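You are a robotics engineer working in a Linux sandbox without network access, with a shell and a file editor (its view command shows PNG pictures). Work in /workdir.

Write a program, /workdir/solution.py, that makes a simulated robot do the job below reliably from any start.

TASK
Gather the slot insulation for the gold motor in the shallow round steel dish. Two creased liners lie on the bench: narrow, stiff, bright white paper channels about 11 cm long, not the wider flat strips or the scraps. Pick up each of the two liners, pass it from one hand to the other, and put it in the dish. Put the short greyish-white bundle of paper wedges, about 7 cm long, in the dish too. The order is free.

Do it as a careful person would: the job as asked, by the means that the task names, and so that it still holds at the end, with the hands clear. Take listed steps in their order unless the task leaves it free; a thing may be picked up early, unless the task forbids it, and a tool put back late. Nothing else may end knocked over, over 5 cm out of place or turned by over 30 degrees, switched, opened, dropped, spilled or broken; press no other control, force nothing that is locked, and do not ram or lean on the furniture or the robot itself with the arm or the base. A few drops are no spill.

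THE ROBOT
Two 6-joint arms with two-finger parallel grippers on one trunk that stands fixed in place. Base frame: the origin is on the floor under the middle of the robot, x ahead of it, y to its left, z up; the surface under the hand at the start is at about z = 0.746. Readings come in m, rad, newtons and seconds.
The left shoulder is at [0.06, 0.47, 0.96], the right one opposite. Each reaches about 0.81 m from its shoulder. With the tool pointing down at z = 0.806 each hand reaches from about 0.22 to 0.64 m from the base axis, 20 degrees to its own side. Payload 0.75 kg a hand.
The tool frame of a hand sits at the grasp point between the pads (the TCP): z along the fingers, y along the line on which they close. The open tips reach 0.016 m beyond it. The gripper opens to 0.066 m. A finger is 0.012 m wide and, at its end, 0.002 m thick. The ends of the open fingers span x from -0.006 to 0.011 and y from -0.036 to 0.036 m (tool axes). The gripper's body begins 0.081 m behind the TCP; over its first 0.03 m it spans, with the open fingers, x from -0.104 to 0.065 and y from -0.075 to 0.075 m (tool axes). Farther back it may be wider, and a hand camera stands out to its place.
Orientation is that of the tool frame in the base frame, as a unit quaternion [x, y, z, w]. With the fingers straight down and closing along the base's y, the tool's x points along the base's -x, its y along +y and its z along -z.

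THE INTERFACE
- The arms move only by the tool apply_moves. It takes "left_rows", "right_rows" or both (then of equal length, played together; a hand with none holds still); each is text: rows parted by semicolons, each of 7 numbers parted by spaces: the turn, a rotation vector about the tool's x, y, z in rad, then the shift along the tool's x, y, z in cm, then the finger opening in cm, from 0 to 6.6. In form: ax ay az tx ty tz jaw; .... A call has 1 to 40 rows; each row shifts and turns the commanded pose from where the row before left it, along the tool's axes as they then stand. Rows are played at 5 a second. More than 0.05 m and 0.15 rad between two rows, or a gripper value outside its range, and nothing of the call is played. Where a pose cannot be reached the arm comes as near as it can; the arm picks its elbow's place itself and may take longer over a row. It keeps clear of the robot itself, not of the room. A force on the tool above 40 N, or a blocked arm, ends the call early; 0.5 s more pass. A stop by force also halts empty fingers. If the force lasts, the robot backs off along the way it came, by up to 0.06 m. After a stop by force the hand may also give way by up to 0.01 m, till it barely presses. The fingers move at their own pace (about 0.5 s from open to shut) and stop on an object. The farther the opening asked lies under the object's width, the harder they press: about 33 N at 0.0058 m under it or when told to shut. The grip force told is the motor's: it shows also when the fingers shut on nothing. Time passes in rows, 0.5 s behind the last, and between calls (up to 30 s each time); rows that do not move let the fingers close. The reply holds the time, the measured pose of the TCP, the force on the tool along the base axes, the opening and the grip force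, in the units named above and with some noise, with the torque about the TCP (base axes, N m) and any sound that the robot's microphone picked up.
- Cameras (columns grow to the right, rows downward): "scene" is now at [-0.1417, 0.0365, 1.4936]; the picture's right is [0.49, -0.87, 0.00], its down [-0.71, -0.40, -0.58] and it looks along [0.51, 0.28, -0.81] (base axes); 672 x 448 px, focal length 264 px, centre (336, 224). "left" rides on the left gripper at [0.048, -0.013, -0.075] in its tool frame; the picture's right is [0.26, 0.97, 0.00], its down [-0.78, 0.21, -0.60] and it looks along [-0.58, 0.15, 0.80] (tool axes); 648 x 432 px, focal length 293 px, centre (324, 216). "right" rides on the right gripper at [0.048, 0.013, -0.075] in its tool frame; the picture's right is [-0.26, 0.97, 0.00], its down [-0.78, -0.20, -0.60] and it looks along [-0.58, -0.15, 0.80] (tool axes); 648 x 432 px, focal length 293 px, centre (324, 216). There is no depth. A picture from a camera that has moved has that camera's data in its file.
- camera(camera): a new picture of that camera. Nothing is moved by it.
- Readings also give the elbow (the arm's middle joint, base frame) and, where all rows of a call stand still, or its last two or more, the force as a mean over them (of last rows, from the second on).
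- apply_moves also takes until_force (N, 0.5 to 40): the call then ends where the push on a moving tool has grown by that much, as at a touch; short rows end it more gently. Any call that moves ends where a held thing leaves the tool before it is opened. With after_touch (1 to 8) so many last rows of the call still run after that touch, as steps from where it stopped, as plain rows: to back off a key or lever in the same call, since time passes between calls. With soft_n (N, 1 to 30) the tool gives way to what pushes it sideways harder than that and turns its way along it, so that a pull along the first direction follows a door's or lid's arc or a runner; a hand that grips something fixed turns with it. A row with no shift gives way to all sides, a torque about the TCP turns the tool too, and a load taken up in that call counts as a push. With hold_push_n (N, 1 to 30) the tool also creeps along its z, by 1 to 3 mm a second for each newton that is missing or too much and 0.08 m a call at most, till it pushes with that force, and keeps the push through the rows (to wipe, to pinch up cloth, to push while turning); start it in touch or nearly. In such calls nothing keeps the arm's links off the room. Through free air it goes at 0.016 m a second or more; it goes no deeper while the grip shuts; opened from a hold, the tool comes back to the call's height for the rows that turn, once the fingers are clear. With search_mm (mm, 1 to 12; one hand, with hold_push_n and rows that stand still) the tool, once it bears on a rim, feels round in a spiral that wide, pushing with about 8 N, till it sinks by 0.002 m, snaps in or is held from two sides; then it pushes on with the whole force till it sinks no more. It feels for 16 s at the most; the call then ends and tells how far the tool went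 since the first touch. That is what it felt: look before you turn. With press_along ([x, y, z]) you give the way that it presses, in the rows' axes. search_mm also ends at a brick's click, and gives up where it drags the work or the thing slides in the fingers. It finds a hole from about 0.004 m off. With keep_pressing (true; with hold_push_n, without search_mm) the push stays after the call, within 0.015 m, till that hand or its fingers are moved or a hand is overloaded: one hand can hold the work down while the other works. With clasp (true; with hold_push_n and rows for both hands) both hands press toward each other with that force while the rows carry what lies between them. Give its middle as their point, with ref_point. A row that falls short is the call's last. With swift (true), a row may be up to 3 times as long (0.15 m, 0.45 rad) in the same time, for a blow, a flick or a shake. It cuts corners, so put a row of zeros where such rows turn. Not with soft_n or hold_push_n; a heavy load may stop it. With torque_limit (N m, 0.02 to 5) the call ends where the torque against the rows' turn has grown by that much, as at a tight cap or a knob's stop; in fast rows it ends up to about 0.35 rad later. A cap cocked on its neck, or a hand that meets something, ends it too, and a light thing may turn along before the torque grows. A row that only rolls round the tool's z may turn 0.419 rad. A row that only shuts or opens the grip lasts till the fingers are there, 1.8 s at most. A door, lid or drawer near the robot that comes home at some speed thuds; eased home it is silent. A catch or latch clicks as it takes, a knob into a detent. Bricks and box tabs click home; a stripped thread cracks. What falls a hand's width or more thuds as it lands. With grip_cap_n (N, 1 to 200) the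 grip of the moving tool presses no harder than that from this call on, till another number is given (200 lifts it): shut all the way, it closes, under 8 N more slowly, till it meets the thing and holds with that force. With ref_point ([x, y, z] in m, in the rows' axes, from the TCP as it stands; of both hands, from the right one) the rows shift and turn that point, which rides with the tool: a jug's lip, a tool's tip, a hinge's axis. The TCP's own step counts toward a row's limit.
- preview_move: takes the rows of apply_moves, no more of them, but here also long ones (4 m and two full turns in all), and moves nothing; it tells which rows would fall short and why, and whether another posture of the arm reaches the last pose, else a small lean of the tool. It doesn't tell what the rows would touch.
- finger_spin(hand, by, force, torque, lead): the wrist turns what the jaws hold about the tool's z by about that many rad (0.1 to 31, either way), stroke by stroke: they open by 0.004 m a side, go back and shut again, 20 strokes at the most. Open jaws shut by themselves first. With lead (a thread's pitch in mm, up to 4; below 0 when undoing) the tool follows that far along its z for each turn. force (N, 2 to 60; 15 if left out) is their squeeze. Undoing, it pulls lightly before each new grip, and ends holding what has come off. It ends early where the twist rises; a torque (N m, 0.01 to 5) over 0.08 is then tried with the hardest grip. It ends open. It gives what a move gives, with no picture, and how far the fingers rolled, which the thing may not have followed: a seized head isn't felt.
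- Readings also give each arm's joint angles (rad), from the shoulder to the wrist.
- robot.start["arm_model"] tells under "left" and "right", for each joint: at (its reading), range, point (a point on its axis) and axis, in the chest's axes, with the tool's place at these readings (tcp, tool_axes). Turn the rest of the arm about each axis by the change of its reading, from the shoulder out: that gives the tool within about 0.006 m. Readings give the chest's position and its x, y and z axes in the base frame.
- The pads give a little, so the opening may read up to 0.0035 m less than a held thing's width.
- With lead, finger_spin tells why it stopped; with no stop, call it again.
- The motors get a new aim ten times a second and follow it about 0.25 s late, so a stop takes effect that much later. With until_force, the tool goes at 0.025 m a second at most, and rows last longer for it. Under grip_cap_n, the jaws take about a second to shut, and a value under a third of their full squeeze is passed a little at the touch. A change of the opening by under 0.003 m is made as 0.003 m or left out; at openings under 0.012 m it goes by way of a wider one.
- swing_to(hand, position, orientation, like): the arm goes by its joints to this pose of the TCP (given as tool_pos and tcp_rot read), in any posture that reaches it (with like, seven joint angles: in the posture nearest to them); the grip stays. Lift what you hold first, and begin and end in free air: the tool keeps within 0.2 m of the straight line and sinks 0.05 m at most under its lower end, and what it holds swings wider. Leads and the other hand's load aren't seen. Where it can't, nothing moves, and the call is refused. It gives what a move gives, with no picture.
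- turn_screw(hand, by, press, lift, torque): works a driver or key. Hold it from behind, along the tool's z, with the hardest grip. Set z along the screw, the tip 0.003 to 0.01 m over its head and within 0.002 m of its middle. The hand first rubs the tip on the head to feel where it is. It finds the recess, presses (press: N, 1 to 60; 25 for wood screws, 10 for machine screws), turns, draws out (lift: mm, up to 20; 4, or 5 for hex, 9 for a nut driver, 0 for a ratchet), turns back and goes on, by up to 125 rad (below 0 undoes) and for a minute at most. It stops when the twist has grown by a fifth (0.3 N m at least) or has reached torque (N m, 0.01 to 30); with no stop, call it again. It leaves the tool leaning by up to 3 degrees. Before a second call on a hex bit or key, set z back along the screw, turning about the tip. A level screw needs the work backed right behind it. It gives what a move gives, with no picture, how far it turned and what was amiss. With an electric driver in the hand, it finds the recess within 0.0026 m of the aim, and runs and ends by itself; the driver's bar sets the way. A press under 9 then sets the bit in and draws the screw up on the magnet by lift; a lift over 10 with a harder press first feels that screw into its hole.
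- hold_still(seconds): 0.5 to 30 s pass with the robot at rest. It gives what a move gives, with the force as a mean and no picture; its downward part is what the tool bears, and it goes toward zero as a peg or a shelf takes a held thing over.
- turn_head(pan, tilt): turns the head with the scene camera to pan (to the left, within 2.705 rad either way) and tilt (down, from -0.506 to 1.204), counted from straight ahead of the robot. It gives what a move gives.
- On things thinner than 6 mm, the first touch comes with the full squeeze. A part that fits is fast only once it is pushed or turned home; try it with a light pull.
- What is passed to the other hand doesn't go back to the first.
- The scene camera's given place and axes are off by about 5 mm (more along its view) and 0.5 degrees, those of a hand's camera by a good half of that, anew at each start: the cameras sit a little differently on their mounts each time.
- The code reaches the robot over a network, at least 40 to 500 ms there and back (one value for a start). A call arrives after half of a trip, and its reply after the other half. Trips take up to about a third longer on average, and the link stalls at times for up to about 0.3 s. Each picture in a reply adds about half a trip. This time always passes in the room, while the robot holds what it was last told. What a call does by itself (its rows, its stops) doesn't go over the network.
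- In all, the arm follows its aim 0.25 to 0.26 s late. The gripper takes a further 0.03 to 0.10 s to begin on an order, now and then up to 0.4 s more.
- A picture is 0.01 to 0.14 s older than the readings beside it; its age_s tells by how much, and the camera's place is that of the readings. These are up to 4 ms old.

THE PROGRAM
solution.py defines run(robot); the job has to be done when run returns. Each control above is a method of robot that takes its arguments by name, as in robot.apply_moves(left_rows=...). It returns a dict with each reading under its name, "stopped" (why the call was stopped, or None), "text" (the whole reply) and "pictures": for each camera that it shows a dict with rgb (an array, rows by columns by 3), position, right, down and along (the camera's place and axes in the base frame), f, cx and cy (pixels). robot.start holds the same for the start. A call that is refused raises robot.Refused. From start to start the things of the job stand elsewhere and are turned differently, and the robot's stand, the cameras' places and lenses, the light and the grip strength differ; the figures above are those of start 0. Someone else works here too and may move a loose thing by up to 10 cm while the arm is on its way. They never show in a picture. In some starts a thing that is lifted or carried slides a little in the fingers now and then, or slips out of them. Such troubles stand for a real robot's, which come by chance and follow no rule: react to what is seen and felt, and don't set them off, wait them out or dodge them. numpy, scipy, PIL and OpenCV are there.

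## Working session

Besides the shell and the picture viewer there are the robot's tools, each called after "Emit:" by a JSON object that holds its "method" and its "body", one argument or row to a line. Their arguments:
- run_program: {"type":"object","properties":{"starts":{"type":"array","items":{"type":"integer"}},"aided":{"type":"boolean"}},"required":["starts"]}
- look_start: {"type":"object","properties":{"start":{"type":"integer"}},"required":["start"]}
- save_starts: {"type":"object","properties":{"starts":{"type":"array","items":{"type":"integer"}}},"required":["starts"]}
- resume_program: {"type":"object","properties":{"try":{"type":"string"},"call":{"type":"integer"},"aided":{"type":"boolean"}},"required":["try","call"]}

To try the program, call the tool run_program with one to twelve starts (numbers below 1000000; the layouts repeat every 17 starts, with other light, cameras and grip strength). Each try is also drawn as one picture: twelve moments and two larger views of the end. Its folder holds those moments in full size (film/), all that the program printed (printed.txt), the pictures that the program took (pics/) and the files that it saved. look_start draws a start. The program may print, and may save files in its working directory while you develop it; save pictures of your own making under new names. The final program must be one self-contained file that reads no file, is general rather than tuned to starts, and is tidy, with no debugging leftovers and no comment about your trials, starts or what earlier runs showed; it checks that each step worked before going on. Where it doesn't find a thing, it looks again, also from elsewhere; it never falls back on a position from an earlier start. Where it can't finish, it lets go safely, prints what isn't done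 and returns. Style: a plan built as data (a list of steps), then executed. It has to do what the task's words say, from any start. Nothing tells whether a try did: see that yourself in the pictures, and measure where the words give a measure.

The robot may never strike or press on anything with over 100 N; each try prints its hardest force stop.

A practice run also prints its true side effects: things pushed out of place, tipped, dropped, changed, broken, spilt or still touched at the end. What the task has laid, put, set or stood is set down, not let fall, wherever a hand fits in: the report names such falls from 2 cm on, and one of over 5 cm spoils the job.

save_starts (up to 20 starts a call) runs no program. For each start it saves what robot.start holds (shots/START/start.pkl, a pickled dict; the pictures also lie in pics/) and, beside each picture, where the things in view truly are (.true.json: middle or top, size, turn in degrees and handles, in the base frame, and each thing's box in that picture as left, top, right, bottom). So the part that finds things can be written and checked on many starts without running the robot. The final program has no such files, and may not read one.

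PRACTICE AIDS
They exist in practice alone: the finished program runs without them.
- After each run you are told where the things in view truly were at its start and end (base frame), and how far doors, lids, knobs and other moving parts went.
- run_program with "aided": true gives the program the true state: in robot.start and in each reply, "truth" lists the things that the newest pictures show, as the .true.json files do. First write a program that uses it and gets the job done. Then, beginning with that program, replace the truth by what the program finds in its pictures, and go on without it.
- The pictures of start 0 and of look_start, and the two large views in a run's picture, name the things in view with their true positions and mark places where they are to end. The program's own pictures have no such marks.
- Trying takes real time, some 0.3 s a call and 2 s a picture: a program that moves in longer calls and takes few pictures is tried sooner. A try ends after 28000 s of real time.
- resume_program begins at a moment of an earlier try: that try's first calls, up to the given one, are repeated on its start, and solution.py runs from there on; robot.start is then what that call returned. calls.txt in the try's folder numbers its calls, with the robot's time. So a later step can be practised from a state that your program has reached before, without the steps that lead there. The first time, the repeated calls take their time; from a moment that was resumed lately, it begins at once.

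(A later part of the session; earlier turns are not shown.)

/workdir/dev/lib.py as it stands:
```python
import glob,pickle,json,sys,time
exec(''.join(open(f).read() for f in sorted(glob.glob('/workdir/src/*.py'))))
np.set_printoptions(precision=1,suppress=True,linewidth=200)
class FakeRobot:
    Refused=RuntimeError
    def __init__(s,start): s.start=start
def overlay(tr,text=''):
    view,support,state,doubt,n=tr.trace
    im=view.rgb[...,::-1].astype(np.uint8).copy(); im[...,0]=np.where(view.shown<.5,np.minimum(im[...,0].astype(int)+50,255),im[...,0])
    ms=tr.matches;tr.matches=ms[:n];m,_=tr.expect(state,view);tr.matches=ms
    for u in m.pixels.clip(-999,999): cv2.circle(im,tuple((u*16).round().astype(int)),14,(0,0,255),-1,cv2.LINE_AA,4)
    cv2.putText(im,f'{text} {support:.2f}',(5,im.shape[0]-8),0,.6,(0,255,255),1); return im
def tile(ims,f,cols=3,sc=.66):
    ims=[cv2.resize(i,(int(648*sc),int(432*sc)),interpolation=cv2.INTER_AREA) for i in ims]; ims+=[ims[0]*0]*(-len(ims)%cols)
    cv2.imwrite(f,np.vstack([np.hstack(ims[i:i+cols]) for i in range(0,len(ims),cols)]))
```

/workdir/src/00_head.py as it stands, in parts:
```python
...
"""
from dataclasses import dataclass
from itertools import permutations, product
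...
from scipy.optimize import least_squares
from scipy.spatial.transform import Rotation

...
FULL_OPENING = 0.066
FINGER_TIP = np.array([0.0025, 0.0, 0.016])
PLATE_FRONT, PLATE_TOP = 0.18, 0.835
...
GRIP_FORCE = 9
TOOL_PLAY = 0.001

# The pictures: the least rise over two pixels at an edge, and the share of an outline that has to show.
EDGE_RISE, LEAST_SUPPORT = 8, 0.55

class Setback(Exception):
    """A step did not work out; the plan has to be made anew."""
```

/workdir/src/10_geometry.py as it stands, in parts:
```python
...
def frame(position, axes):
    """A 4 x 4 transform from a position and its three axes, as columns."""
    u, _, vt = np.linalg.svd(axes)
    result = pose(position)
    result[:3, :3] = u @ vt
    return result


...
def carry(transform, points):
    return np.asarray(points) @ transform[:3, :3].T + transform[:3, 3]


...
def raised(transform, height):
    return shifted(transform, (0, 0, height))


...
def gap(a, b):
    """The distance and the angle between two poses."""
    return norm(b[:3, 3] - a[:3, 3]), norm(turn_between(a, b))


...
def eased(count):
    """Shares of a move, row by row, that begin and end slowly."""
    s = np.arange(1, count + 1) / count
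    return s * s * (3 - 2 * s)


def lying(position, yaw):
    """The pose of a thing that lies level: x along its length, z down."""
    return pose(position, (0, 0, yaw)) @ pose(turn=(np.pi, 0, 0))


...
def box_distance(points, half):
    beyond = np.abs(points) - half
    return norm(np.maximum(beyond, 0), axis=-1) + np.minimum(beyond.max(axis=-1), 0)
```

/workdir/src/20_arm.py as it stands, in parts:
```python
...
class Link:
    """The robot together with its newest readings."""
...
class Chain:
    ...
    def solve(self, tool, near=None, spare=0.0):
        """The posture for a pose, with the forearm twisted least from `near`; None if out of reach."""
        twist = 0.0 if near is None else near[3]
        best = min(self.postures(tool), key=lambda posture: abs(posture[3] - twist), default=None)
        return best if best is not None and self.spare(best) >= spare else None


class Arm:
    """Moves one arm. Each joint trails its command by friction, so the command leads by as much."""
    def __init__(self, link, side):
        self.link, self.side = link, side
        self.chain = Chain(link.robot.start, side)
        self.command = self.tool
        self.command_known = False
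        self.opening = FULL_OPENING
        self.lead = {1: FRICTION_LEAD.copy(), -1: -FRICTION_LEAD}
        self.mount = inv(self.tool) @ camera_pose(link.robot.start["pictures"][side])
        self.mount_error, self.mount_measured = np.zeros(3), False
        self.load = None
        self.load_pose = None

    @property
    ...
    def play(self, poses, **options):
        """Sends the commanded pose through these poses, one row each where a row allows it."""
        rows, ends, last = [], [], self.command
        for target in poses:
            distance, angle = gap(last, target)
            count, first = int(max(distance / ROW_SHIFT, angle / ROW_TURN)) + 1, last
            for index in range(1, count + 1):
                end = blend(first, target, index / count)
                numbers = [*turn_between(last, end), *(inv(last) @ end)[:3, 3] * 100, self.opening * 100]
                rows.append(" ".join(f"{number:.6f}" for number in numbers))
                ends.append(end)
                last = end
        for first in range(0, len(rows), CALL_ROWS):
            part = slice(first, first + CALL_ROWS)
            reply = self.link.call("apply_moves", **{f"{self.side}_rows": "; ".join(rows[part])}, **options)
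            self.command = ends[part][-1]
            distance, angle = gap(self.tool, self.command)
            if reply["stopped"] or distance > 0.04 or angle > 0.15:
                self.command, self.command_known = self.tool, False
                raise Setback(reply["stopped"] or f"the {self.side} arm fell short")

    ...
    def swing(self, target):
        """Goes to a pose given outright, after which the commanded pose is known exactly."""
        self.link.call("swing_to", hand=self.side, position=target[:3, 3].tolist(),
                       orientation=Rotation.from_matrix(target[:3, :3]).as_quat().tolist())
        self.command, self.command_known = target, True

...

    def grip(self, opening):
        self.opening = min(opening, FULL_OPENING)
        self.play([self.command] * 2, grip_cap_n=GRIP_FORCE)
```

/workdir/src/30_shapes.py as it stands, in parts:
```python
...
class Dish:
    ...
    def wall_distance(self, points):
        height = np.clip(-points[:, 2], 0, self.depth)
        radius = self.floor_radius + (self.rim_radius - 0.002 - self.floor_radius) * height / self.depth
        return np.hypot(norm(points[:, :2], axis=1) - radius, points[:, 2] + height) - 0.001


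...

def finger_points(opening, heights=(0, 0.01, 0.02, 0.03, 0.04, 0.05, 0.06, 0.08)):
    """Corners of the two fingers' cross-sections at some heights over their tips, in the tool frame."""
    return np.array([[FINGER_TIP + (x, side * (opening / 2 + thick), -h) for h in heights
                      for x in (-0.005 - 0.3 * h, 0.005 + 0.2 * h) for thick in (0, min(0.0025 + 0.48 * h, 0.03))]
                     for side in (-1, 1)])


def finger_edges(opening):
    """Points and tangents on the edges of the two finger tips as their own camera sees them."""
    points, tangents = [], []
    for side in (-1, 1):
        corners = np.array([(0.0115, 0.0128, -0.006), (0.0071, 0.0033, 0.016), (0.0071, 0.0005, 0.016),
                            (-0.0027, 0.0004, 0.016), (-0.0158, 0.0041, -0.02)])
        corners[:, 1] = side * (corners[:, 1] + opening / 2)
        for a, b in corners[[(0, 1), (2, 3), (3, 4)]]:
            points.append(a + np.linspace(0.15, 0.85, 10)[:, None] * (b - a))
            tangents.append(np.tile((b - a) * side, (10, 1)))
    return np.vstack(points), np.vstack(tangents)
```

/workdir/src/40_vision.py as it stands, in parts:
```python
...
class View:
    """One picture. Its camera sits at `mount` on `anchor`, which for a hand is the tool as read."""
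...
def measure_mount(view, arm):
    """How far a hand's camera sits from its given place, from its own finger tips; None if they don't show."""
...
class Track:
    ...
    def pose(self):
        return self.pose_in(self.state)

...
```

View /workdir/pics/v.png

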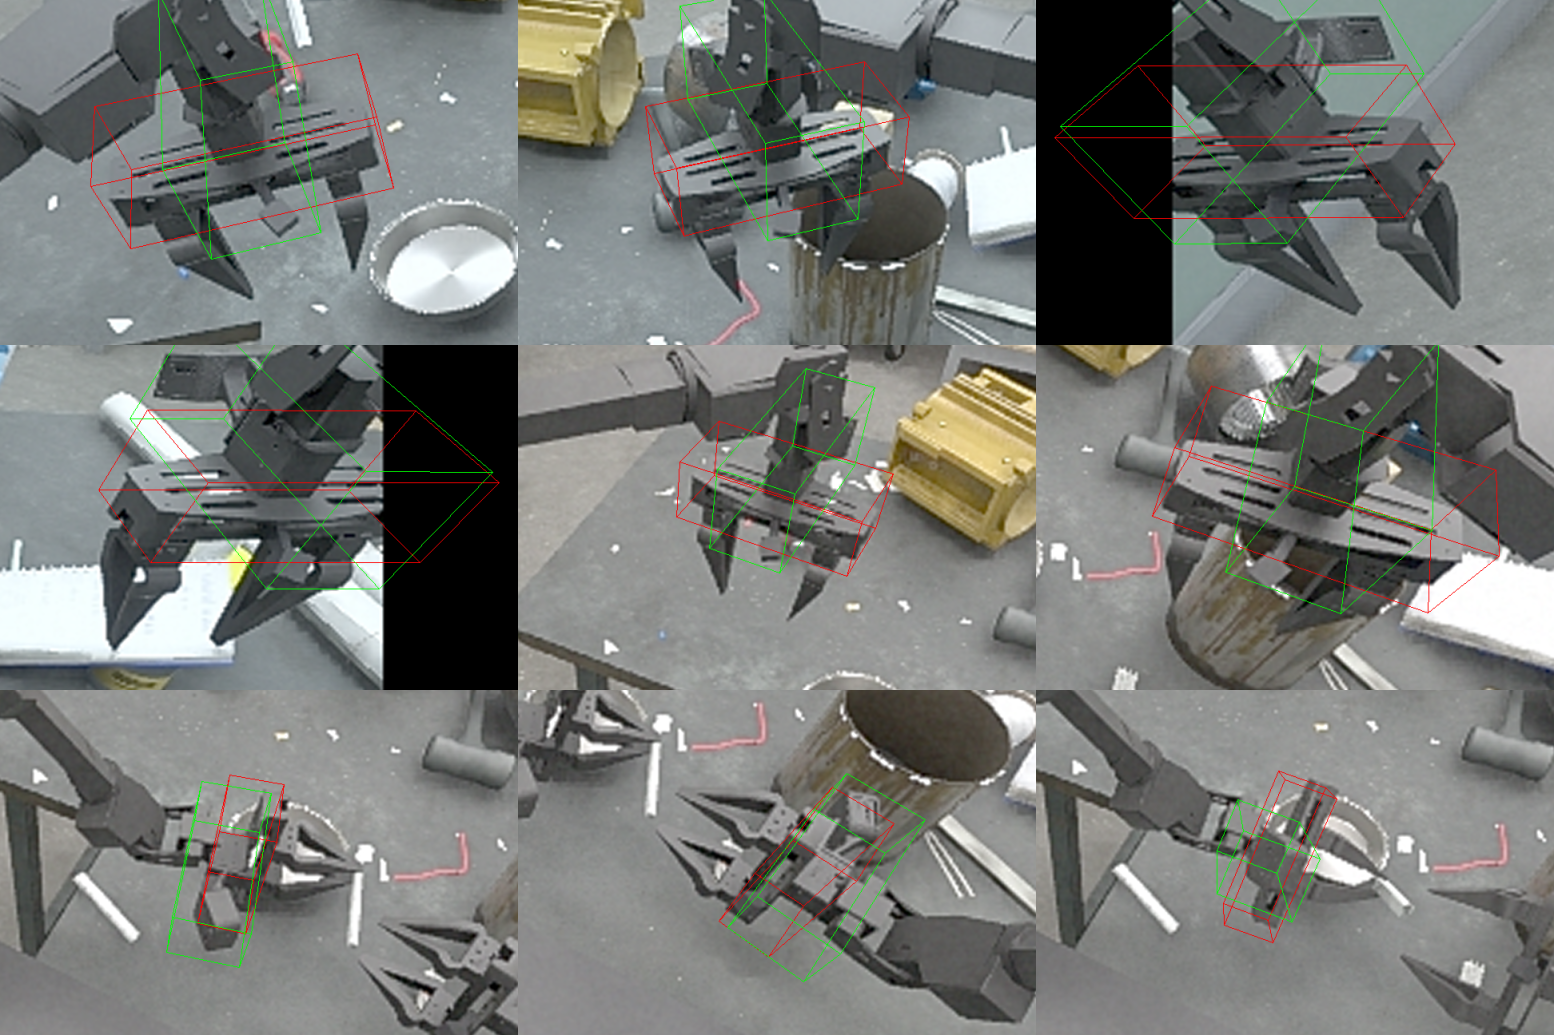

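```bash
cd /workdir && python3 - <<'E'
import re
s=open('src/20_arm.py').read()
s=s.replace("        self.command_known = False\n","")
s=s.replace("self.command, self.command_known = self.tool, False","self.command = self.tool")
s=s.replace("self.command, self.command_known = target, True","self.command = target")
s=s.replace("        self.load = None\n        self.load_pose = None\n","        self.home = lying(self.chain.shoulder + HOME_OFFSET, np.pi)\n        self.load = None\n")
s=s.replace('''    def grip(self, opening):
        self.opening = min(opening, FULL_OPENING)
        self.play([self.command] * 2, grip_cap_n=GRIP_FORCE)
''','''    def grip(self, opening):
        self.opening = min(opening, FULL_OPENING)
        self.play([self.command] * 2, grip_cap_n=GRIP_FORCE)

    def holds(self, shape):
        """Whether the fingers press on something as wide as this shape."""
        pressing = self.opening == 0 and self.link.readings[f"{self.side}_grip_force"] > 1
        return pressing and -0.005 < self.width - 2 * shape.half[1] < 0.004

    def view(self):
        """A new view from the hand's camera, whose mount is measured as soon as a picture allows."""
        picture = self.link.picture(self.side)
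        if not self.mount_measured and self.opening == FULL_OPENING:
            error = measure_mount(View(picture, self), self)
            note("mount", self.side, None if error is None else error * 1e3)  #DEV
            if error is not None:
                self.mount_error, self.mount_measured = error, True
        return View(picture, self)
''')
open('src/20_arm.py','w').write(s)
s=open('src/00_head.py').read()
s=s.replace("TOOL_PLAY = 0.001\n","TOOL_PLAY = 0.001\nHOME_OFFSET = (0.27, 0.0, 0.12)\nROUGH_BENCH = 0.75\n")
s+='''def note(*a):  #DEV
    with np.printoptions(precision=1, suppress=True, linewidth=200): print("  ", *[round(float(x), 2) if isinstance(x, (float, np.floating)) else x for x in a])  #DEV
'''
open('src/00_head.py','w').write(s)
E
cat > src/50_scene.py <<'E'
# ---------------------------------------------------------------- the scene

@dataclass(eq=False)
class Thing:
    """One of the things to gather. `grip` is the true tool's pose in its frame while it is held."""
    shape: Bar
    pose: np.ndarray = None
    found: bool = False
    grip: np.ndarray = None
    passed_to: Arm = None
    in_dish: bool = False


GRIPPER_BODY = np.array([*product((-0.028, 0.028), np.linspace(-0.075, 0.075, 5), (-0.115, -0.078)),
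                         *product((-0.104, -0.07), (-0.025, 0.025), (-0.14, -0.085)),
                         *product([0.065], (-0.03, 0.03), (-0.1, -0.072))])
LINK_RADIUS = 0.04


def arm_points(arm, posture, opening):
    """Points on the gripper and in the forearm, and how far the arm extends around each."""
    tool, elbow, wrist = arm.chain.place(posture)
    hand = carry(tool, np.vstack([*finger_points(opening), GRIPPER_BODY]))
    links = np.vstack([np.linspace(carry(tool, (0, 0, -0.13)), wrist, 3), np.linspace(wrist, elbow, 8)[1:]])
    return np.vstack([hand, links]), np.r_[np.zeros(len(hand)), np.full(len(links), LINK_RADIUS)]


class Scene:
    """What is known of the bench, the things on it and the two arms."""

    def __init__(self, robot):
        self.link = Link(robot)
        self.arms = [Arm(self.link, "left"), Arm(self.link, "right")]
        self.things = [Thing(LINER), Thing(LINER), Thing(BUNDLE)]
        self.bench, self.bench_points = ROUGH_BENCH, []
        self.dish, self.can = None, None
        self.mistaken, self.failures = [], Counter()

    def other(self, arm):
        return self.arms[arm is self.arms[0]]

    def holder(self, thing):
        return next((arm for arm in self.arms if arm.load is thing), None)

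    def loose(self):
        return [thing for thing in self.things if not thing.in_dish and not self.holder(thing)]

    def over_bench(self, point):
        """How far a point lies within the part of the bench on which things have been seen."""
        hull = cv2.convexHull(np.vstack(self.bench_points)[:, :2].astype(np.float32))
        return cv2.pointPolygonTest(hull, (float(point[0]), float(point[1])), True)

    def room(self, points, radii=0.0, but=()):
        """The least distance from these points to the robot's plate and to what stands on the bench."""
        x, _, z = points.T
        distances = [solid_distance(x - PLATE_FRONT, z - PLATE_TOP)]
        if self.can is not None:
            beside = norm(points[:, :2] - self.can[:2], axis=1) - CAN_RADIUS
            distances.append(solid_distance(beside, z - self.bench - CAN_HEIGHT) - CAN_DOUBT)
        if self.dish is not None and DISH not in but:
            distances.append(DISH.wall_distance(carry(inv(self.dish), points)))
        for thing in self.loose():
            if thing.found and thing not in but:
                distances.append(box_distance(carry(inv(thing.pose), points), thing.shape.half) + LIGHT_ALLOWANCE)
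        return (np.min(distances, axis=0) - radii).min()

    def risk(self, arm, tool, opening, but=()):
        """How awkward a pose is: near the joints' ends or near obstacles. Endless if it can't be had."""
        posture = arm.chain.solve(tool, spare=0.1)
        if posture is None:
            return np.inf
        points, radii = arm_points(arm, posture, opening)
        room = min(self.room(points, radii, but), carry(tool, GRIPPER_BODY)[:, 2].min() - self.bench)
        return dread(arm.chain.spare(posture), 0.17) + dread(room, 0.009)

    def path(self, arm, target):
        """Postures from here to a pose, joint by joint, arched as little as keeps the way clear."""
        begin, end = arm.posture, arm.chain.solve(target)
        if end is None:
            raise Setback(f"the {arm.side} hand does not reach that far")
        other = self.other(arm)
        others, other_radii = arm_points(other, other.posture, other.width)

        def room(posture):
            points, radii = arm_points(arm, posture, max(arm.opening, arm.width))
            if arm.load:
                load = carry(arm.chain.place(posture)[0] @ inv(arm.load.grip), arm.load.shape.points)
                points, radii = np.vstack([points, load]), np.r_[radii, np.zeros(len(load))]
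            apart = (cdist(points, others) - radii[:, None] - other_radii).min()
            return min(self.room(points, radii), apart, (points[:, 2] - radii).min() - self.bench - CLUTTER_HEIGHT)

        needed = min(TRAVEL_ROOM, room(begin) - 0.005, room(end) - 0.005)
        for arch in np.arange(0, 0.9, 0.08):
            rows = int((np.abs(end - begin) / JOINT_PACE).max() + 2 * arch / JOINT_PACE[1]) + 3
            postures = [begin + share * (end - begin) - (0, arch * np.sin(np.pi * share), 0, 0, 0, 0)
                        for share in eased(rows)]
            if all(arm.chain.spare(posture) > -0.1 and room(posture) >= needed for posture in postures):
                self.arch = arch  #DEV
                return postures
        raise Setback(f"there is no clear way for the {arm.side} hand")


def solid_distance(beside, above):
    """The distance to an upright solid from points that lie so far beside and above it."""
    return np.hypot(beside.clip(0), above.clip(0)) + np.maximum(beside, above).clip(None, 0)


def dread(margin, scale):
    """A cost that grows steeply as a margin is used up."""
    return 6 * np.exp(-margin / scale) if margin > 0 else np.inf


E
cat > src/60_choices.py <<'E'
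# ---------------------------------------------------------------- choosing poses

class Choice(NamedTuple):
    cost: float = np.inf
    pose: np.ndarray = None


def cheapest(choices):
    return min(choices, key=lambda choice: choice.cost, default=Choice())


def required(choice, what):
    if choice.cost == np.inf:
        raise Setback(f"there is no safe pose to {what}")
    return choice.pose


HALF_TURN = pose(turn=(0, 0, np.pi))
OVERTURN = pose(turn=(0, np.pi, 0))
FAR_LOOK, NEAR_LOOK = pose((0.02, 0, -0.1)), pose((0, 0, -0.035))
TAKER_WAITS = pose((0, 0, -0.075))
DISH_LOOK = pose((0.01, 0, -0.14))
PICK_LEANS = np.radians((0, 8, -8, 16, -16, 23, -23, 30, -30, -36))
TAKE_LEANS = np.radians((-15, -20, -25, -30, -35))
GIVE_AT, TAKE_AT, TAKE_DEPTH = 0.034, 0.02, 0.009
FINGER_ROOM, RELEASE_ROOM = 0.022, 0.008
LINER_SPACING = 0.024


def pinch(along, depth, lean):
    """The tool in a bar's frame, leant along it, with the tips `depth` past a point on its axis."""
    return pose((along, 0, 0), (0, lean, 0)) @ pose((0, 0, depth)) @ pose(-FINGER_TIP)


def lean_cost(lean):
    return (lean / 0.55) ** 2


def grip_on_bench(scene, arm, thing, place, skew=np.eye(4)):
    """The best way to pinch a thing that lies at `place`: a liner near one end, the bundle in its middle."""
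    _, half_width, half_height = thing.shape.half
    along = GIVE_AT if thing.shape is LINER else 0.004
    choices = []
    for end, lean in product((np.eye(4), HALF_TURN), PICK_LEANS):
        grip = end @ pinch(along, half_height / np.cos(lean) - 0.005 * abs(np.tan(lean)), lean)
        tool = place @ grip @ inv(skew)
        cost = scene.risk(arm, tool, 2 * half_width + FINGER_ROOM, but=[thing])
        if cost < np.inf:
            cost = max(cost, scene.risk(arm, tool @ FAR_LOOK, FULL_OPENING),
                       scene.risk(arm, raised(tool, LIFT), 2 * half_width))
            choices.append(Choice(cost + lean_cost(lean) + 0.1 * gap(arm.tool, tool)[1], grip))
    return cheapest(choices)


def set_down_risk(scene, arm, thing, grip, place):
    tool = place @ grip
    opening = 2 * thing.shape.half[1] + RELEASE_ROOM
    risk = scene.risk(arm, tool, opening, but=[thing])
    return risk if risk == np.inf else max(risk, scene.risk(arm, raised(tool, LIFT), opening))


def place_in_dish(scene, arm, thing, grip):
    """The best place for a thing held so, in the dish's frame: the liners side by side, else on top."""
    inside = [other.pose for other in scene.things if other.in_dish]
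    top = sum(2 * other.shape.half[2] for other in scene.things if other.in_dish) / max(len(inside), 1)
    turns = [pose((0, 0, -thing.shape.half[2]), (0, 0, yaw)) for yaw in np.radians(range(0, 360, 10))]
    if thing.shape is LINER and not inside:
        places = [(0, turn @ pose((0, side * LINER_SPACING / 2, 0))) for turn in turns for side in (-1, 1)]
    else:
        places = [(1.5 * (thing.shape is LINER), raised(turn, -top)) for turn in turns]
        if thing.shape is LINER and len(inside) == 1:
            places += [(0, HALF_TURN @ inside[0] @ end) for end in (np.eye(4), HALF_TURN)]
    spare = max(carry(grip, FINGER_TIP)[2] - thing.shape.half[2], 0)
    return cheapest(Choice(extra + set_down_risk(scene, arm, thing, grip, raised(scene.dish @ place, spare))
                           + 0.05 * gap(arm.tool, scene.dish @ place @ grip)[1], place) for extra, place in places)


def grip_to_take(scene, arm, thing):
    """The grip in which a hand best takes a liner over, for putting it in the dish afterwards."""
    grips = [(lean, pinch(TAKE_AT, TAKE_DEPTH, lean)) for lean in TAKE_LEANS]
    return cheapest(Choice(place_in_dish(scene, arm, thing, grip).cost + lean_cost(lean - TAKE_LEANS[1]), grip)
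                    for lean, grip in grips)


def place_to_meet(scene, giver, thing, taking):
    """Where a liner is best handed over: level, over the bench, with the hands facing each other."""
    taker, choices = scene.other(giver), []
    across = pose(turn=(np.copysign(np.pi / 2, giver.chain.shoulder[1]), 0, 0))
    for x, y, height in product(np.arange(0.26, 0.45, 0.04), np.arange(-0.2, 0.21, 0.05), (0.14, 0.18, 0.22, 0.26)):
        extra = 3 * height + 15 * max(0.03 - scene.over_bench((x, y)), 0)
        extra += 10 * max(0.18 - norm(scene.dish[:2, 3] - (x, y)), 0)
        for yaw in np.radians(range(-45, 46, 15)):
            place = pose((x, y, scene.bench + height), (0, 0, yaw)) @ across
            hands = [(giver, place @ thing.grip), (taker, place @ OVERTURN @ taking)]
            choices.append(Choice(extra + sum(wrist_cost(*hand) for hand in hands), place))
    best = Choice()
    for cost, place in sorted(choices, key=lambda choice: choice.cost):
        if cost >= best.cost:
            break
        for arm, tool in (giver, place @ thing.grip), (taker, place @ OVERTURN @ taking):
            cost += max(scene.risk(arm, raised(tool @ back, -0.015), FULL_OPENING) for back in (np.eye(4), TAKER_WAITS))
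        best = cheapest([best, Choice(cost, place)])
    return best


def wrist_cost(arm, tool):
    """Small corrections need large turns of a wrist that is nearly straight."""
    posture = arm.chain.solve(tool, spare=0.1)
    return np.inf if posture is None else dread(abs(posture[4]), 0.2) + 0.2 * posture[3] ** 2


def place_on_bench(scene, arm, thing):
    """Where to lay a held thing so that the other hand can pick it up."""
    choices = []
    for x, y in product(np.arange(0.24, 0.6, 0.025), np.arange(-0.4, 0.4, 0.025)):
        for yaw in np.radians(range(0, 360, 20)) if scene.over_bench((x, y)) > -0.005 else ():
            place = lying((x, y, scene.bench + thing.shape.half[2]), yaw)
            room = scene.room(carry(place, thing.shape.points), but=[thing])
            cost = set_down_risk(scene, arm, thing, thing.grip, place) + dread(room, 0.015)
            choices.append(Choice(cost + 10 * max(0.03 - scene.over_bench((x, y)), 0) + abs(y), place))
    best = Choice()
    for cost, place in sorted(choices, key=lambda choice: choice.cost):
        if cost >= best.cost:
            break
        best = cheapest([best, Choice(cost + grip_on_bench(scene, scene.other(arm), thing, place).cost, place)])
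    return best


E
python3 - <<'E'
s=open('/workdir/src/00_head.py').read()
s=s.replace("from dataclasses","from collections import Counter\nfrom dataclasses").replace("from scipy.spatial.transform","from scipy.spatial.distance import cdist\nfrom scipy.spatial.transform")
s=s.replace("ROUGH_BENCH = 0.75\n","ROUGH_BENCH = 0.75\nJOINT_PACE = np.array([0.05, 0.05, 0.07, 0.1, 0.09, 0.09])\nCAN_DOUBT, LIGHT_ALLOWANCE, CLUTTER_HEIGHT, TRAVEL_ROOM, LIFT = 0.012, 0.008, 0.03, 0.04, 0.1\n")
open('/workdir/src/00_head.py','w').write(s)
E
cat > dev/t_plan.py <<'E'
from lib import *
def mk(s):
    st=pickle.load(open(f'shots/{s}/start.pkl','rb'));sc=Scene(FakeRobot(st));T={}
    for c in('scene','left','right'):
        for t in json.load(open(f'shots/{s}/pics/000_{c}.true.json'))['things']: T[(t['name'],tuple(t['centre']))]=t
    T=list(T.values());it=iter(sc.things[:2]);b=None
    for t in T:
        n=t['name'];c=np.array(t['centre'])
        if 'creased' in n: th=next(it);th.pose=lying(c,np.radians(t[K]+90));th.found=True;sc.bench=c[2]-.004
        if 'bundle' in n: th=sc.things[2];th.pose=lying(c,np.radians(t[K]+90));th.found=True;b=c
        if 'dish' in n: sc.dish=lying(c-[0,0,.018],0)
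        if 'varnish' in n: sc.can=c
    if sc.can is None: sc.can=b+[.15,-.1,0]
    sc.bench_points=[carry(t.pose,t.shape.points) for t in sc.things if t.found]+[sc.dish[:3,3]]
    for a in sc.arms:
        sc.link.readings[a.side+'_tool_pos']=a.home[:3,3];sc.link.readings[a.side+'_tcp_rot']=Rotation.from_matrix(a.home[:3,:3]).as_quat()
    return sc
K=[k for k in json.load(open(f'shots/0/pics/000_scene.true.json'))['things'][0] if 'yaw' in k or 'turn' in k][0]
def lean(g): return None if g is None else round(np.degrees(np.arcsin(-g[2,0])))
if __name__=='__main__':
  for s in range(17):
    sc=mk(s);t0=time.time();o=[f'{s:2}']
    for th in sc.things:
        if not th.found: o.append('missing');continue
        o.append('|')
        for a in sc.arms:
            c=grip_on_bench(sc,a,th,th.pose);o.append(f'{a.side[0]} {c.cost:4.1f} {str(lean(c.pose)):4}')
            if th.shape is BUNDLE and c.pose is not None: o.append(f'>{place_in_dish(sc,a,th,c.pose).cost:.1f}')
    o.append('| take')
    for a in sc.arms:
        c=grip_to_take(sc,a,sc.things[0]);o.append(f'{a.side[0]} {c.cost:4.1f} {lean(c.pose)} d={norm((sc.dish[:3,3]-a.chain.shoulder)[:2]):.2f}')
    print(*o,round(time.time()-t0,1))
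E
python3 dev/t_plan.py
```

```text
 0 | l  0.2 0    r  inf None | l  2.7 -16  r  3.7 0    | l  inf None r  0.9 16   >inf | take l  3.5 -15 d=0.57 r  8.5 -35 d=0.71 0.3
 1 | l  0.5 0    r  1.8 -23  | l  2.2 0    r  0.9 8    | l  inf None r  0.7 16   >inf | take l  7.1 -35 d=0.68 r  5.6 -15 d=0.65 0.2
 2 | l  0.2 0    r  inf None | l  3.1 -30  r  0.2 0    | l  inf None r  1.0 16   >inf | take l  5.0 -15 d=0.64 r  inf -15 d=0.76 0.2
 3 | l  0.1 0    r  inf None | l  0.4 0    r  1.5 -16  | l  inf None r  0.9 16   >inf | take l  3.5 -15 d=0.58 r  inf -15 d=0.75 0.3
 4 | l  6.0 0    r  inf None | l  4.2 16   r  1.0 -16  | l  inf None r  0.8 16   >3.0 | take l  4.5 -15 d=0.62 r  4.5 -15 d=0.63 0.3
 5 | l  1.4 -8   r  0.9 -16  | l  2.3 -30  r  0.2 0    | l  inf None r  1.1 -23  >inf | take l  8.2 -35 d=0.71 r  7.0 -35 d=0.69 0.2
 6 | l  0.2 0    r  inf None | l  0.4 -8   r  1.9 -16  | l  inf None r  1.1 16   >inf | take l  4.0 -15 d=0.61 r  inf -15 d=0.73 0.5
 7 | l  4.4 -16  r  0.3 0    | l  inf None r  1.5 30   | l  inf None r  3.4 0    >0.6 | take l  inf -15 d=0.89 r  3.2 -15 d=0.47 0.5
 8 | l  0.2 0    r  inf None | l  0.5 -8   r  2.1 -16  | l  inf None r  1.7 -23  >4.2 | take l  7.9 -35 d=0.70 r  6.5 -35 d=0.67 0.2
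 9 | l  0.2 0    r  inf None | l  3.0 16   r  0.9 -8   | l  inf None r  1.0 8    >3.3 | take l  3.7 -15 d=0.59 r  4.0 -15 d=0.61 0.4
10 | l  0.2 0    r  inf None | l  1.1 -16  r  1.1 -8   | l  inf None r  0.8 16   >inf | take l  inf -15 d=0.72 r  6.7 -35 d=0.67 0.2
11 | l  1.2 -16  r  inf None | l  0.4 -8   r  1.5 -8   | l  inf None r  1.0 16   >inf | take l  inf -15 d=0.74 r  6.4 -35 d=0.66 0.2
12 | l  0.5 0    r  1.0 -16  | l  1.7 -23  r  1.4 16   | l  inf None r  1.0 -23  >2.4 | take l  6.8 -35 d=0.67 r  4.7 -15 d=0.63 0.3
13 | l  0.2 0    r  inf None | l  0.6 -8   r  0.9 -8   | l  inf None r  0.9 16   >inf | take l  3.8 -15 d=0.60 r  6.5 -35 d=0.66 0.3
14 | l  0.2 0    r  3.8 -36  | l  1.3 -8   r  1.3 -8   | l  inf None r  1.2 16   >inf | take l  5.4 -15 d=0.65 r  8.0 -35 d=0.70 0.3
15 | l  0.2 0    r  inf None | l  1.1 -16  r  0.6 -8   | l  inf None r  1.0 16   >inf | take l  5.2 -15 d=0.64 r  5.4 -15 d=0.65 0.3
16 | l  0.2 0    r  inf None | l  0.7 8    r  1.6 -8   | l  inf None r  1.3 16   >inf | take l  3.8 -15 d=0.59 r  5.8 -15 d=0.65 0.6
```

```bash
cd /workdir && python3 - <<'E'
s=open('src/60_choices.py').read()
s=s.replace("GIVE_AT, TAKE_AT, TAKE_DEPTH = 0.034, 0.02, 0.009","GIVE_AT, TAKE_AT, TAKE_DEPTH = 0.039, 0.002, 0.009")
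s=s.replace('''def grip_on_bench(scene, arm, thing, place, skew=np.eye(4)):''','''def grip_on_bench(scene, arm, thing, place, for_dish, skew=np.eye(4)):''')
s=s.replace('''"""The best way to pinch a thing that lies at `place`: a liner near one end, the bundle in its middle."""''','''"""The best way to pinch a thing that lies at `place`: near one end if it is yet to be handed over."""''')
s=s.replace("along = GIVE_AT if thing.shape is LINER else 0.004","along = GIVE_AT if thing.shape is LINER and not for_dish else 0.0")
s=s.replace('''            choices.append(Choice(cost + lean_cost(lean) + 0.1''','''            cost += place_in_dish(scene, arm, thing, grip).cost if for_dish else 0.0
            choices.append(Choice(cost + lean_cost(lean) + 0.1''')
s=s.replace("def place_on_bench(scene, arm, thing):","def place_on_bench(scene, arm, thing, for_dish):")
s=s.replace("best = cheapest([best, Choice(cost + grip_on_bench(scene, scene.other(arm), thing, place).cost, place)])","cost += grip_on_bench(scene, scene.other(arm), thing, place, for_dish).cost\n        best = cheapest([best, Choice(cost, place)])")
s=s.replace("TAKE_LEANS = np.radians((-15, -20, -25, -30, -35))","TAKE_LEANS = np.radians((-15, -20, -25, -30, -35, -40))")
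open('src/60_choices.py','w').write(s)
s=open('src/50_scene.py').read()
s=s.replace("0.17) + dread(room, 0.009)","0.22) + dread(room, 0.008)")
open('src/50_scene.py','w').write(s)
s=open('dev/t_plan.py').read()
s=s.replace("th,th.pose);","th,th.pose,th.shape is BUNDLE);").replace("            if th.shape is BUNDLE and c.pose is not None: o.append(f'>{place_in_dish(sc,a,th,c.pose).cost:.1f}')\n","")
s=s.replace("        o.append('|')\n","        o.append('|')\n        if th.shape is BUNDLE:\n            keep=[t.pose for t in sc.things[:2]]\n            for t,y in zip(sc.things[:2],(-.012,.012)): t.in_dish=True;t.pose=pose((0,y,-.004))\n").replace("    o.append('| take')","    for t,p in zip(sc.things[:2],keep): t.in_dish=False;t.pose=p\n    o.append('| take')")
open('dev/t_plan.py','w').write(s)
E
python3 dev/t_plan.py
```

```text
 0 | l  0.3 0    r  inf None | l  2.6 -16  r  3.7 0    | l  inf None r  inf 0    | take l  2.0 -15 d=0.57 r  inf -15 d=0.71 0.4
 1 | l  0.8 -8   r  2.2 -23  | l  2.7 0    r  1.2 8    | l  inf None r  3.9 -30  | take l  8.6 -35 d=0.68 r  4.4 -25 d=0.65 0.4
 2 | l  0.4 0    r  inf None | l  3.5 -30  r  0.5 0    | l  inf None r  inf -8   | take l  3.8 -20 d=0.64 r  inf -15 d=0.76 0.3
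 3 | l  0.2 0    r  inf None | l  0.7 -8   r  1.9 -16  | l  inf None r  inf -8   | take l  2.0 -15 d=0.58 r  inf -15 d=0.75 0.4
 4 | l  6.1 0    r  9.6 0    | l  5.2 0    r  1.3 -16  | l  inf None r  3.3 -23  | take l  3.3 -20 d=0.62 r  3.3 -20 d=0.63 0.5
 5 | l  1.9 -8   r  1.3 -16  | l  2.7 -30  r  0.4 0    | l  inf None r  6.0 -36  | take l  inf -15 d=0.71 r  8.5 -35 d=0.69 0.2
 6 | l  0.3 0    r  inf None | l  0.6 -8   r  2.4 -16  | l  inf None r  inf 0    | take l  2.7 -20 d=0.61 r  inf -15 d=0.73 0.6
 7 | l  5.7 -16  r  0.5 0    | l  inf None r  1.7 30   | l  inf None r  4.1 0    | take l  inf -15 d=0.89 r  1.3 -15 d=0.47 0.5
 8 | l  0.3 0    r  inf None | l  0.8 -8   r  2.6 -16  | l  inf None r  5.3 -30  | take l  inf -15 d=0.70 r  5.3 -25 d=0.67 0.3
 9 | l  0.3 0    r  inf None | l  3.4 16   r  1.1 -8   | l  inf None r  2.9 -23  | take l  2.3 -15 d=0.59 r  2.7 -20 d=0.61 0.5
10 | l  0.4 -8   r  inf None | l  1.5 -16  r  1.6 -8   | l  inf None r  4.7 -30  | take l  inf -15 d=0.72 r  5.7 -25 d=0.67 0.2
11 | l  1.7 -16  r  inf None | l  0.6 -8   r  1.9 -8   | l  inf None r  4.5 -30  | take l  inf -15 d=0.74 r  5.1 -25 d=0.66 0.2
12 | l  0.7 -8   r  1.3 -16  | l  2.0 -23  r  1.6 16   | l  inf None r  3.6 -23  | take l  6.4 -30 d=0.67 r  3.5 -20 d=0.63 0.4
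13 | l  0.4 0    r  inf None | l  0.8 -8   r  1.1 -16  | l  inf None r  4.4 -30  | take l  2.4 -20 d=0.60 r  5.1 -25 d=0.66 0.4
14 | l  0.4 0    r  4.1 -30  | l  1.7 -8   r  1.7 -8   | l  inf None r  inf -8   | take l  4.2 -20 d=0.65 r  inf -15 d=0.70 0.3
15 | l  0.3 0    r  inf None | l  1.4 -16  r  0.9 -8   | l  inf None r  4.1 -30  | take l  4.1 -20 d=0.64 r  4.3 -20 d=0.65 0.3
16 | l  0.4 -8   r  inf None | l  1.0 8    r  2.1 -8   | l  inf None r  4.4 -30  | take l  2.4 -20 d=0.59 r  4.5 -25 d=0.65 0.4
```

```bash
cd /workdir && python3 - <<'E'
import cv2,numpy as np
ims=[]
for f,box in (('runs/004_start0/pics/017_right.png',(200,0,460,220)),('runs/004_start0/pics/019_right.png',(200,20,480,257)),('runs/004_start0/pics/029_right.png',(210,0,490,237)),('runs/005_start1/pics/007_scene.png',(0,70,118,170)),('runs/005_start1/pics/007_scene.png',(554,70,672,170)),('runs/004_start0/pics/020_scene.png',(425,220,505,288))):
    im=cv2.imread(f)[box[1]:box[3],box[0]:box[2]];im=(255*(im/255)**.5).astype(np.uint8);ims.append(cv2.resize(im,(520,440),interpolation=cv2.INTER_CUBIC))
cv2.imwrite('pics/v.png',np.vstack([np.hstack(ims[:3]),np.hstack(ims[3:])]))
E
```

```text
(no output)
```

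View /workdir/pics/v.png

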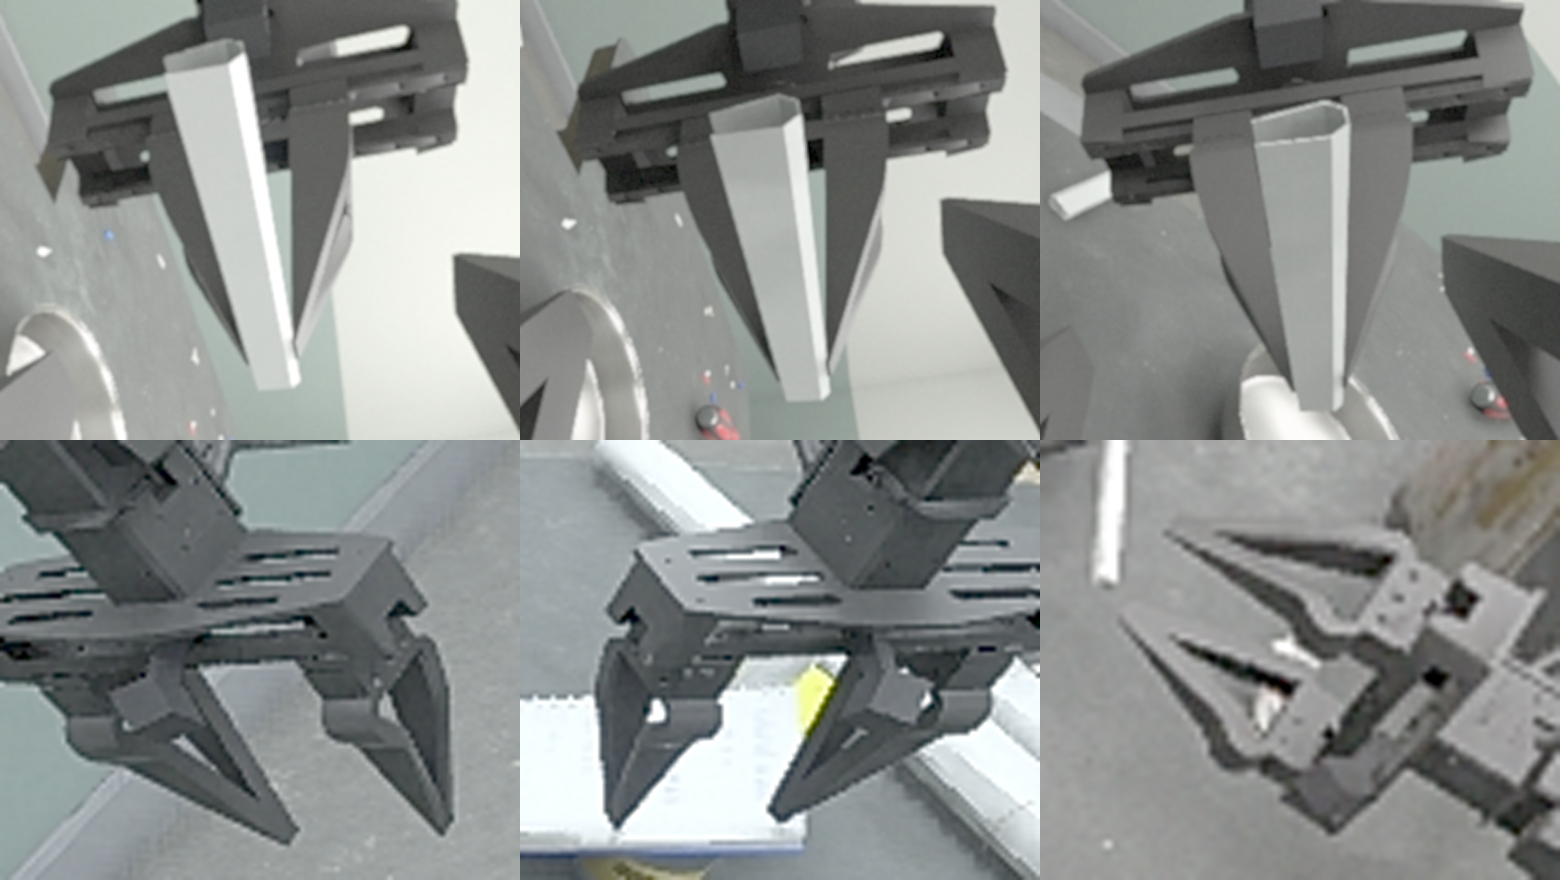

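```bash
cd /workdir && python3 - <<'E'
s=open('src/30_shapes.py').read()
a=s.index("def finger_points");b=s.index("def finger_edges")
s=s[:a]+'''def finger_points(opening):
    """Corners of the two fingers' cross-sections, from the tips up, in the tool frame."""
    return np.array([[FINGER_TIP + (x, side * (opening / 2 + thick), -h) for h in (0, 0.015, 0.03, 0.04, 0.05, 0.065, 0.08)
                      for x in (-0.005 - 0.3 * h, 0.005 + 0.2 * h if h < 0.06 else 0.024)
                      for thick in (0, min(0.0025 + 0.48 * h, 0.026))] for side in (-1, 1)])


'''+s[b:]
open('src/30_shapes.py','w').write(s)
s=open('src/50_scene.py').read()
s=s.replace("(-0.115, -0.078)","(-0.115, -0.081)").replace("spare=0.1)","spare=0.05)").replace("0.22) + dread","0.16) + dread")
s=s.replace("carry(inv(self.dish), points)))","carry(inv(self.dish), points)) + LIGHT_ALLOWANCE)")
open('src/50_scene.py','w').write(s)
s=open('src/60_choices.py').read()
s=s.replace('''    for end, lean in product((np.eye(4), HALF_TURN), PICK_LEANS):
        grip = end @ pinch(along, half_height / np.cos(lean) - 0.005 * abs(np.tan(lean)), lean)
''','''    for end, lean, cant in product((np.eye(4), HALF_TURN), PICK_LEANS, PICK_CANTS):
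        square = pinch(along, half_height / np.cos(lean) - 0.005 * abs(np.tan(lean)), lean)
        grip = end @ pose(turn=(cant, 0, 0)) @ square
''')
s=s.replace("place_in_dish(scene, arm, thing, grip).cost if for_dish","place_in_dish(scene, arm, thing, square).cost if for_dish")
s=s.replace("cost + lean_cost(lean) + 0.1 *","cost + lean_cost(lean) + 8 * abs(cant) + 0.1 *")
s=s.replace("TAKE_LEANS =","PICK_CANTS = np.radians((0, 7, -7))\nTAKE_LEANS =")
open('src/60_choices.py','w').write(s)
E
python3 dev/t_plan.py
```

```text
 0 | l  0.2 0    r  inf None | l  1.8 -8   r  1.9 0    | l  inf None r  inf 0    | take l  0.9 -20 d=0.57 r  5.8 -40 d=0.71 0.6
 1 | l  0.5 0    r  1.6 -23  | l  2.0 0    r  0.8 0    | l  inf None r  2.6 -30  | take l  3.9 -40 d=0.68 r  2.5 -25 d=0.65 0.7
 2 | l  0.2 0    r  5.5 -36  | l  2.8 -30  r  0.2 0    | l  inf None r  inf 0    | take l  2.0 -25 d=0.64 r  inf -15 d=0.76 0.5
 3 | l  0.1 0    r  inf None | l  0.3 0    r  1.3 -16  | l  inf None r  inf 0    | take l  0.8 -20 d=0.58 r  inf -15 d=0.75 0.7
 4 | l  2.6 0    r  5.0 -8   | l  3.4 -8   r  0.9 -16  | l  inf None r  2.2 -23  | take l  1.8 -25 d=0.62 r  1.8 -25 d=0.63 0.8
 5 | l  1.3 -8   r  0.8 -16  | l  2.0 -30  r  0.2 0    | l  inf None r  4.2 -36  | take l  5.4 -40 d=0.71 r  3.7 -40 d=0.69 0.5
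 6 | l  0.1 0    r  inf None | l  0.3 0    r  1.7 -16  | l  inf None r  inf 0    | take l  1.3 -20 d=0.61 r  inf -15 d=0.73 0.6
 7 | l  2.9 -8   r  0.2 0    | l  inf None r  1.5 30   | l  inf None r  2.7 -8   | take l  inf -15 d=0.89 r  0.5 -15 d=0.47 1.0
 8 | l  0.1 0    r  inf None | l  0.4 -8   r  1.9 -16  | l  inf None r  3.5 -30  | take l  5.0 -40 d=0.70 r  3.2 -40 d=0.67 0.6
 9 | l  0.1 0    r  inf None | l  2.6 16   r  0.7 -8   | l  inf None r  1.8 -23  | take l  1.0 -20 d=0.59 r  1.3 -20 d=0.61 1.0
10 | l  0.2 0    r  inf None | l  0.9 -16  r  1.0 -8   | l  inf None r  3.3 -30  | take l  inf -15 d=0.72 r  3.4 -40 d=0.67 0.6
11 | l  1.1 -16  r  4.8 -36  | l  0.3 -8   r  1.3 -8   | l  inf None r  3.1 -30  | take l  inf -15 d=0.74 r  3.1 -30 d=0.66 0.6
12 | l  0.4 0    r  0.8 -8   | l  1.4 -16  r  1.2 16   | l  inf None r  2.4 -23  | take l  3.5 -40 d=0.67 r  1.9 -25 d=0.63 0.9
13 | l  0.2 0    r  inf None | l  0.4 -8   r  0.7 -8   | l  inf None r  3.1 -30  | take l  1.1 -20 d=0.60 r  3.1 -30 d=0.66 0.8
14 | l  0.2 0    r  3.4 -30  | l  1.2 -8   r  1.1 -8   | l  inf None r  6.0 -36  | take l  2.3 -25 d=0.65 r  5.1 -40 d=0.70 0.6
15 | l  0.1 0    r  inf None | l  0.9 -16  r  0.5 -8   | l  inf None r  2.7 -30  | take l  2.2 -25 d=0.64 r  2.4 -25 d=0.65 0.7
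16 | l  0.2 0    r  inf None | l  0.6 8    r  1.3 -8   | l  inf None r  2.9 -30  | take l  1.1 -20 d=0.59 r  2.6 -25 d=0.65 0.7
```

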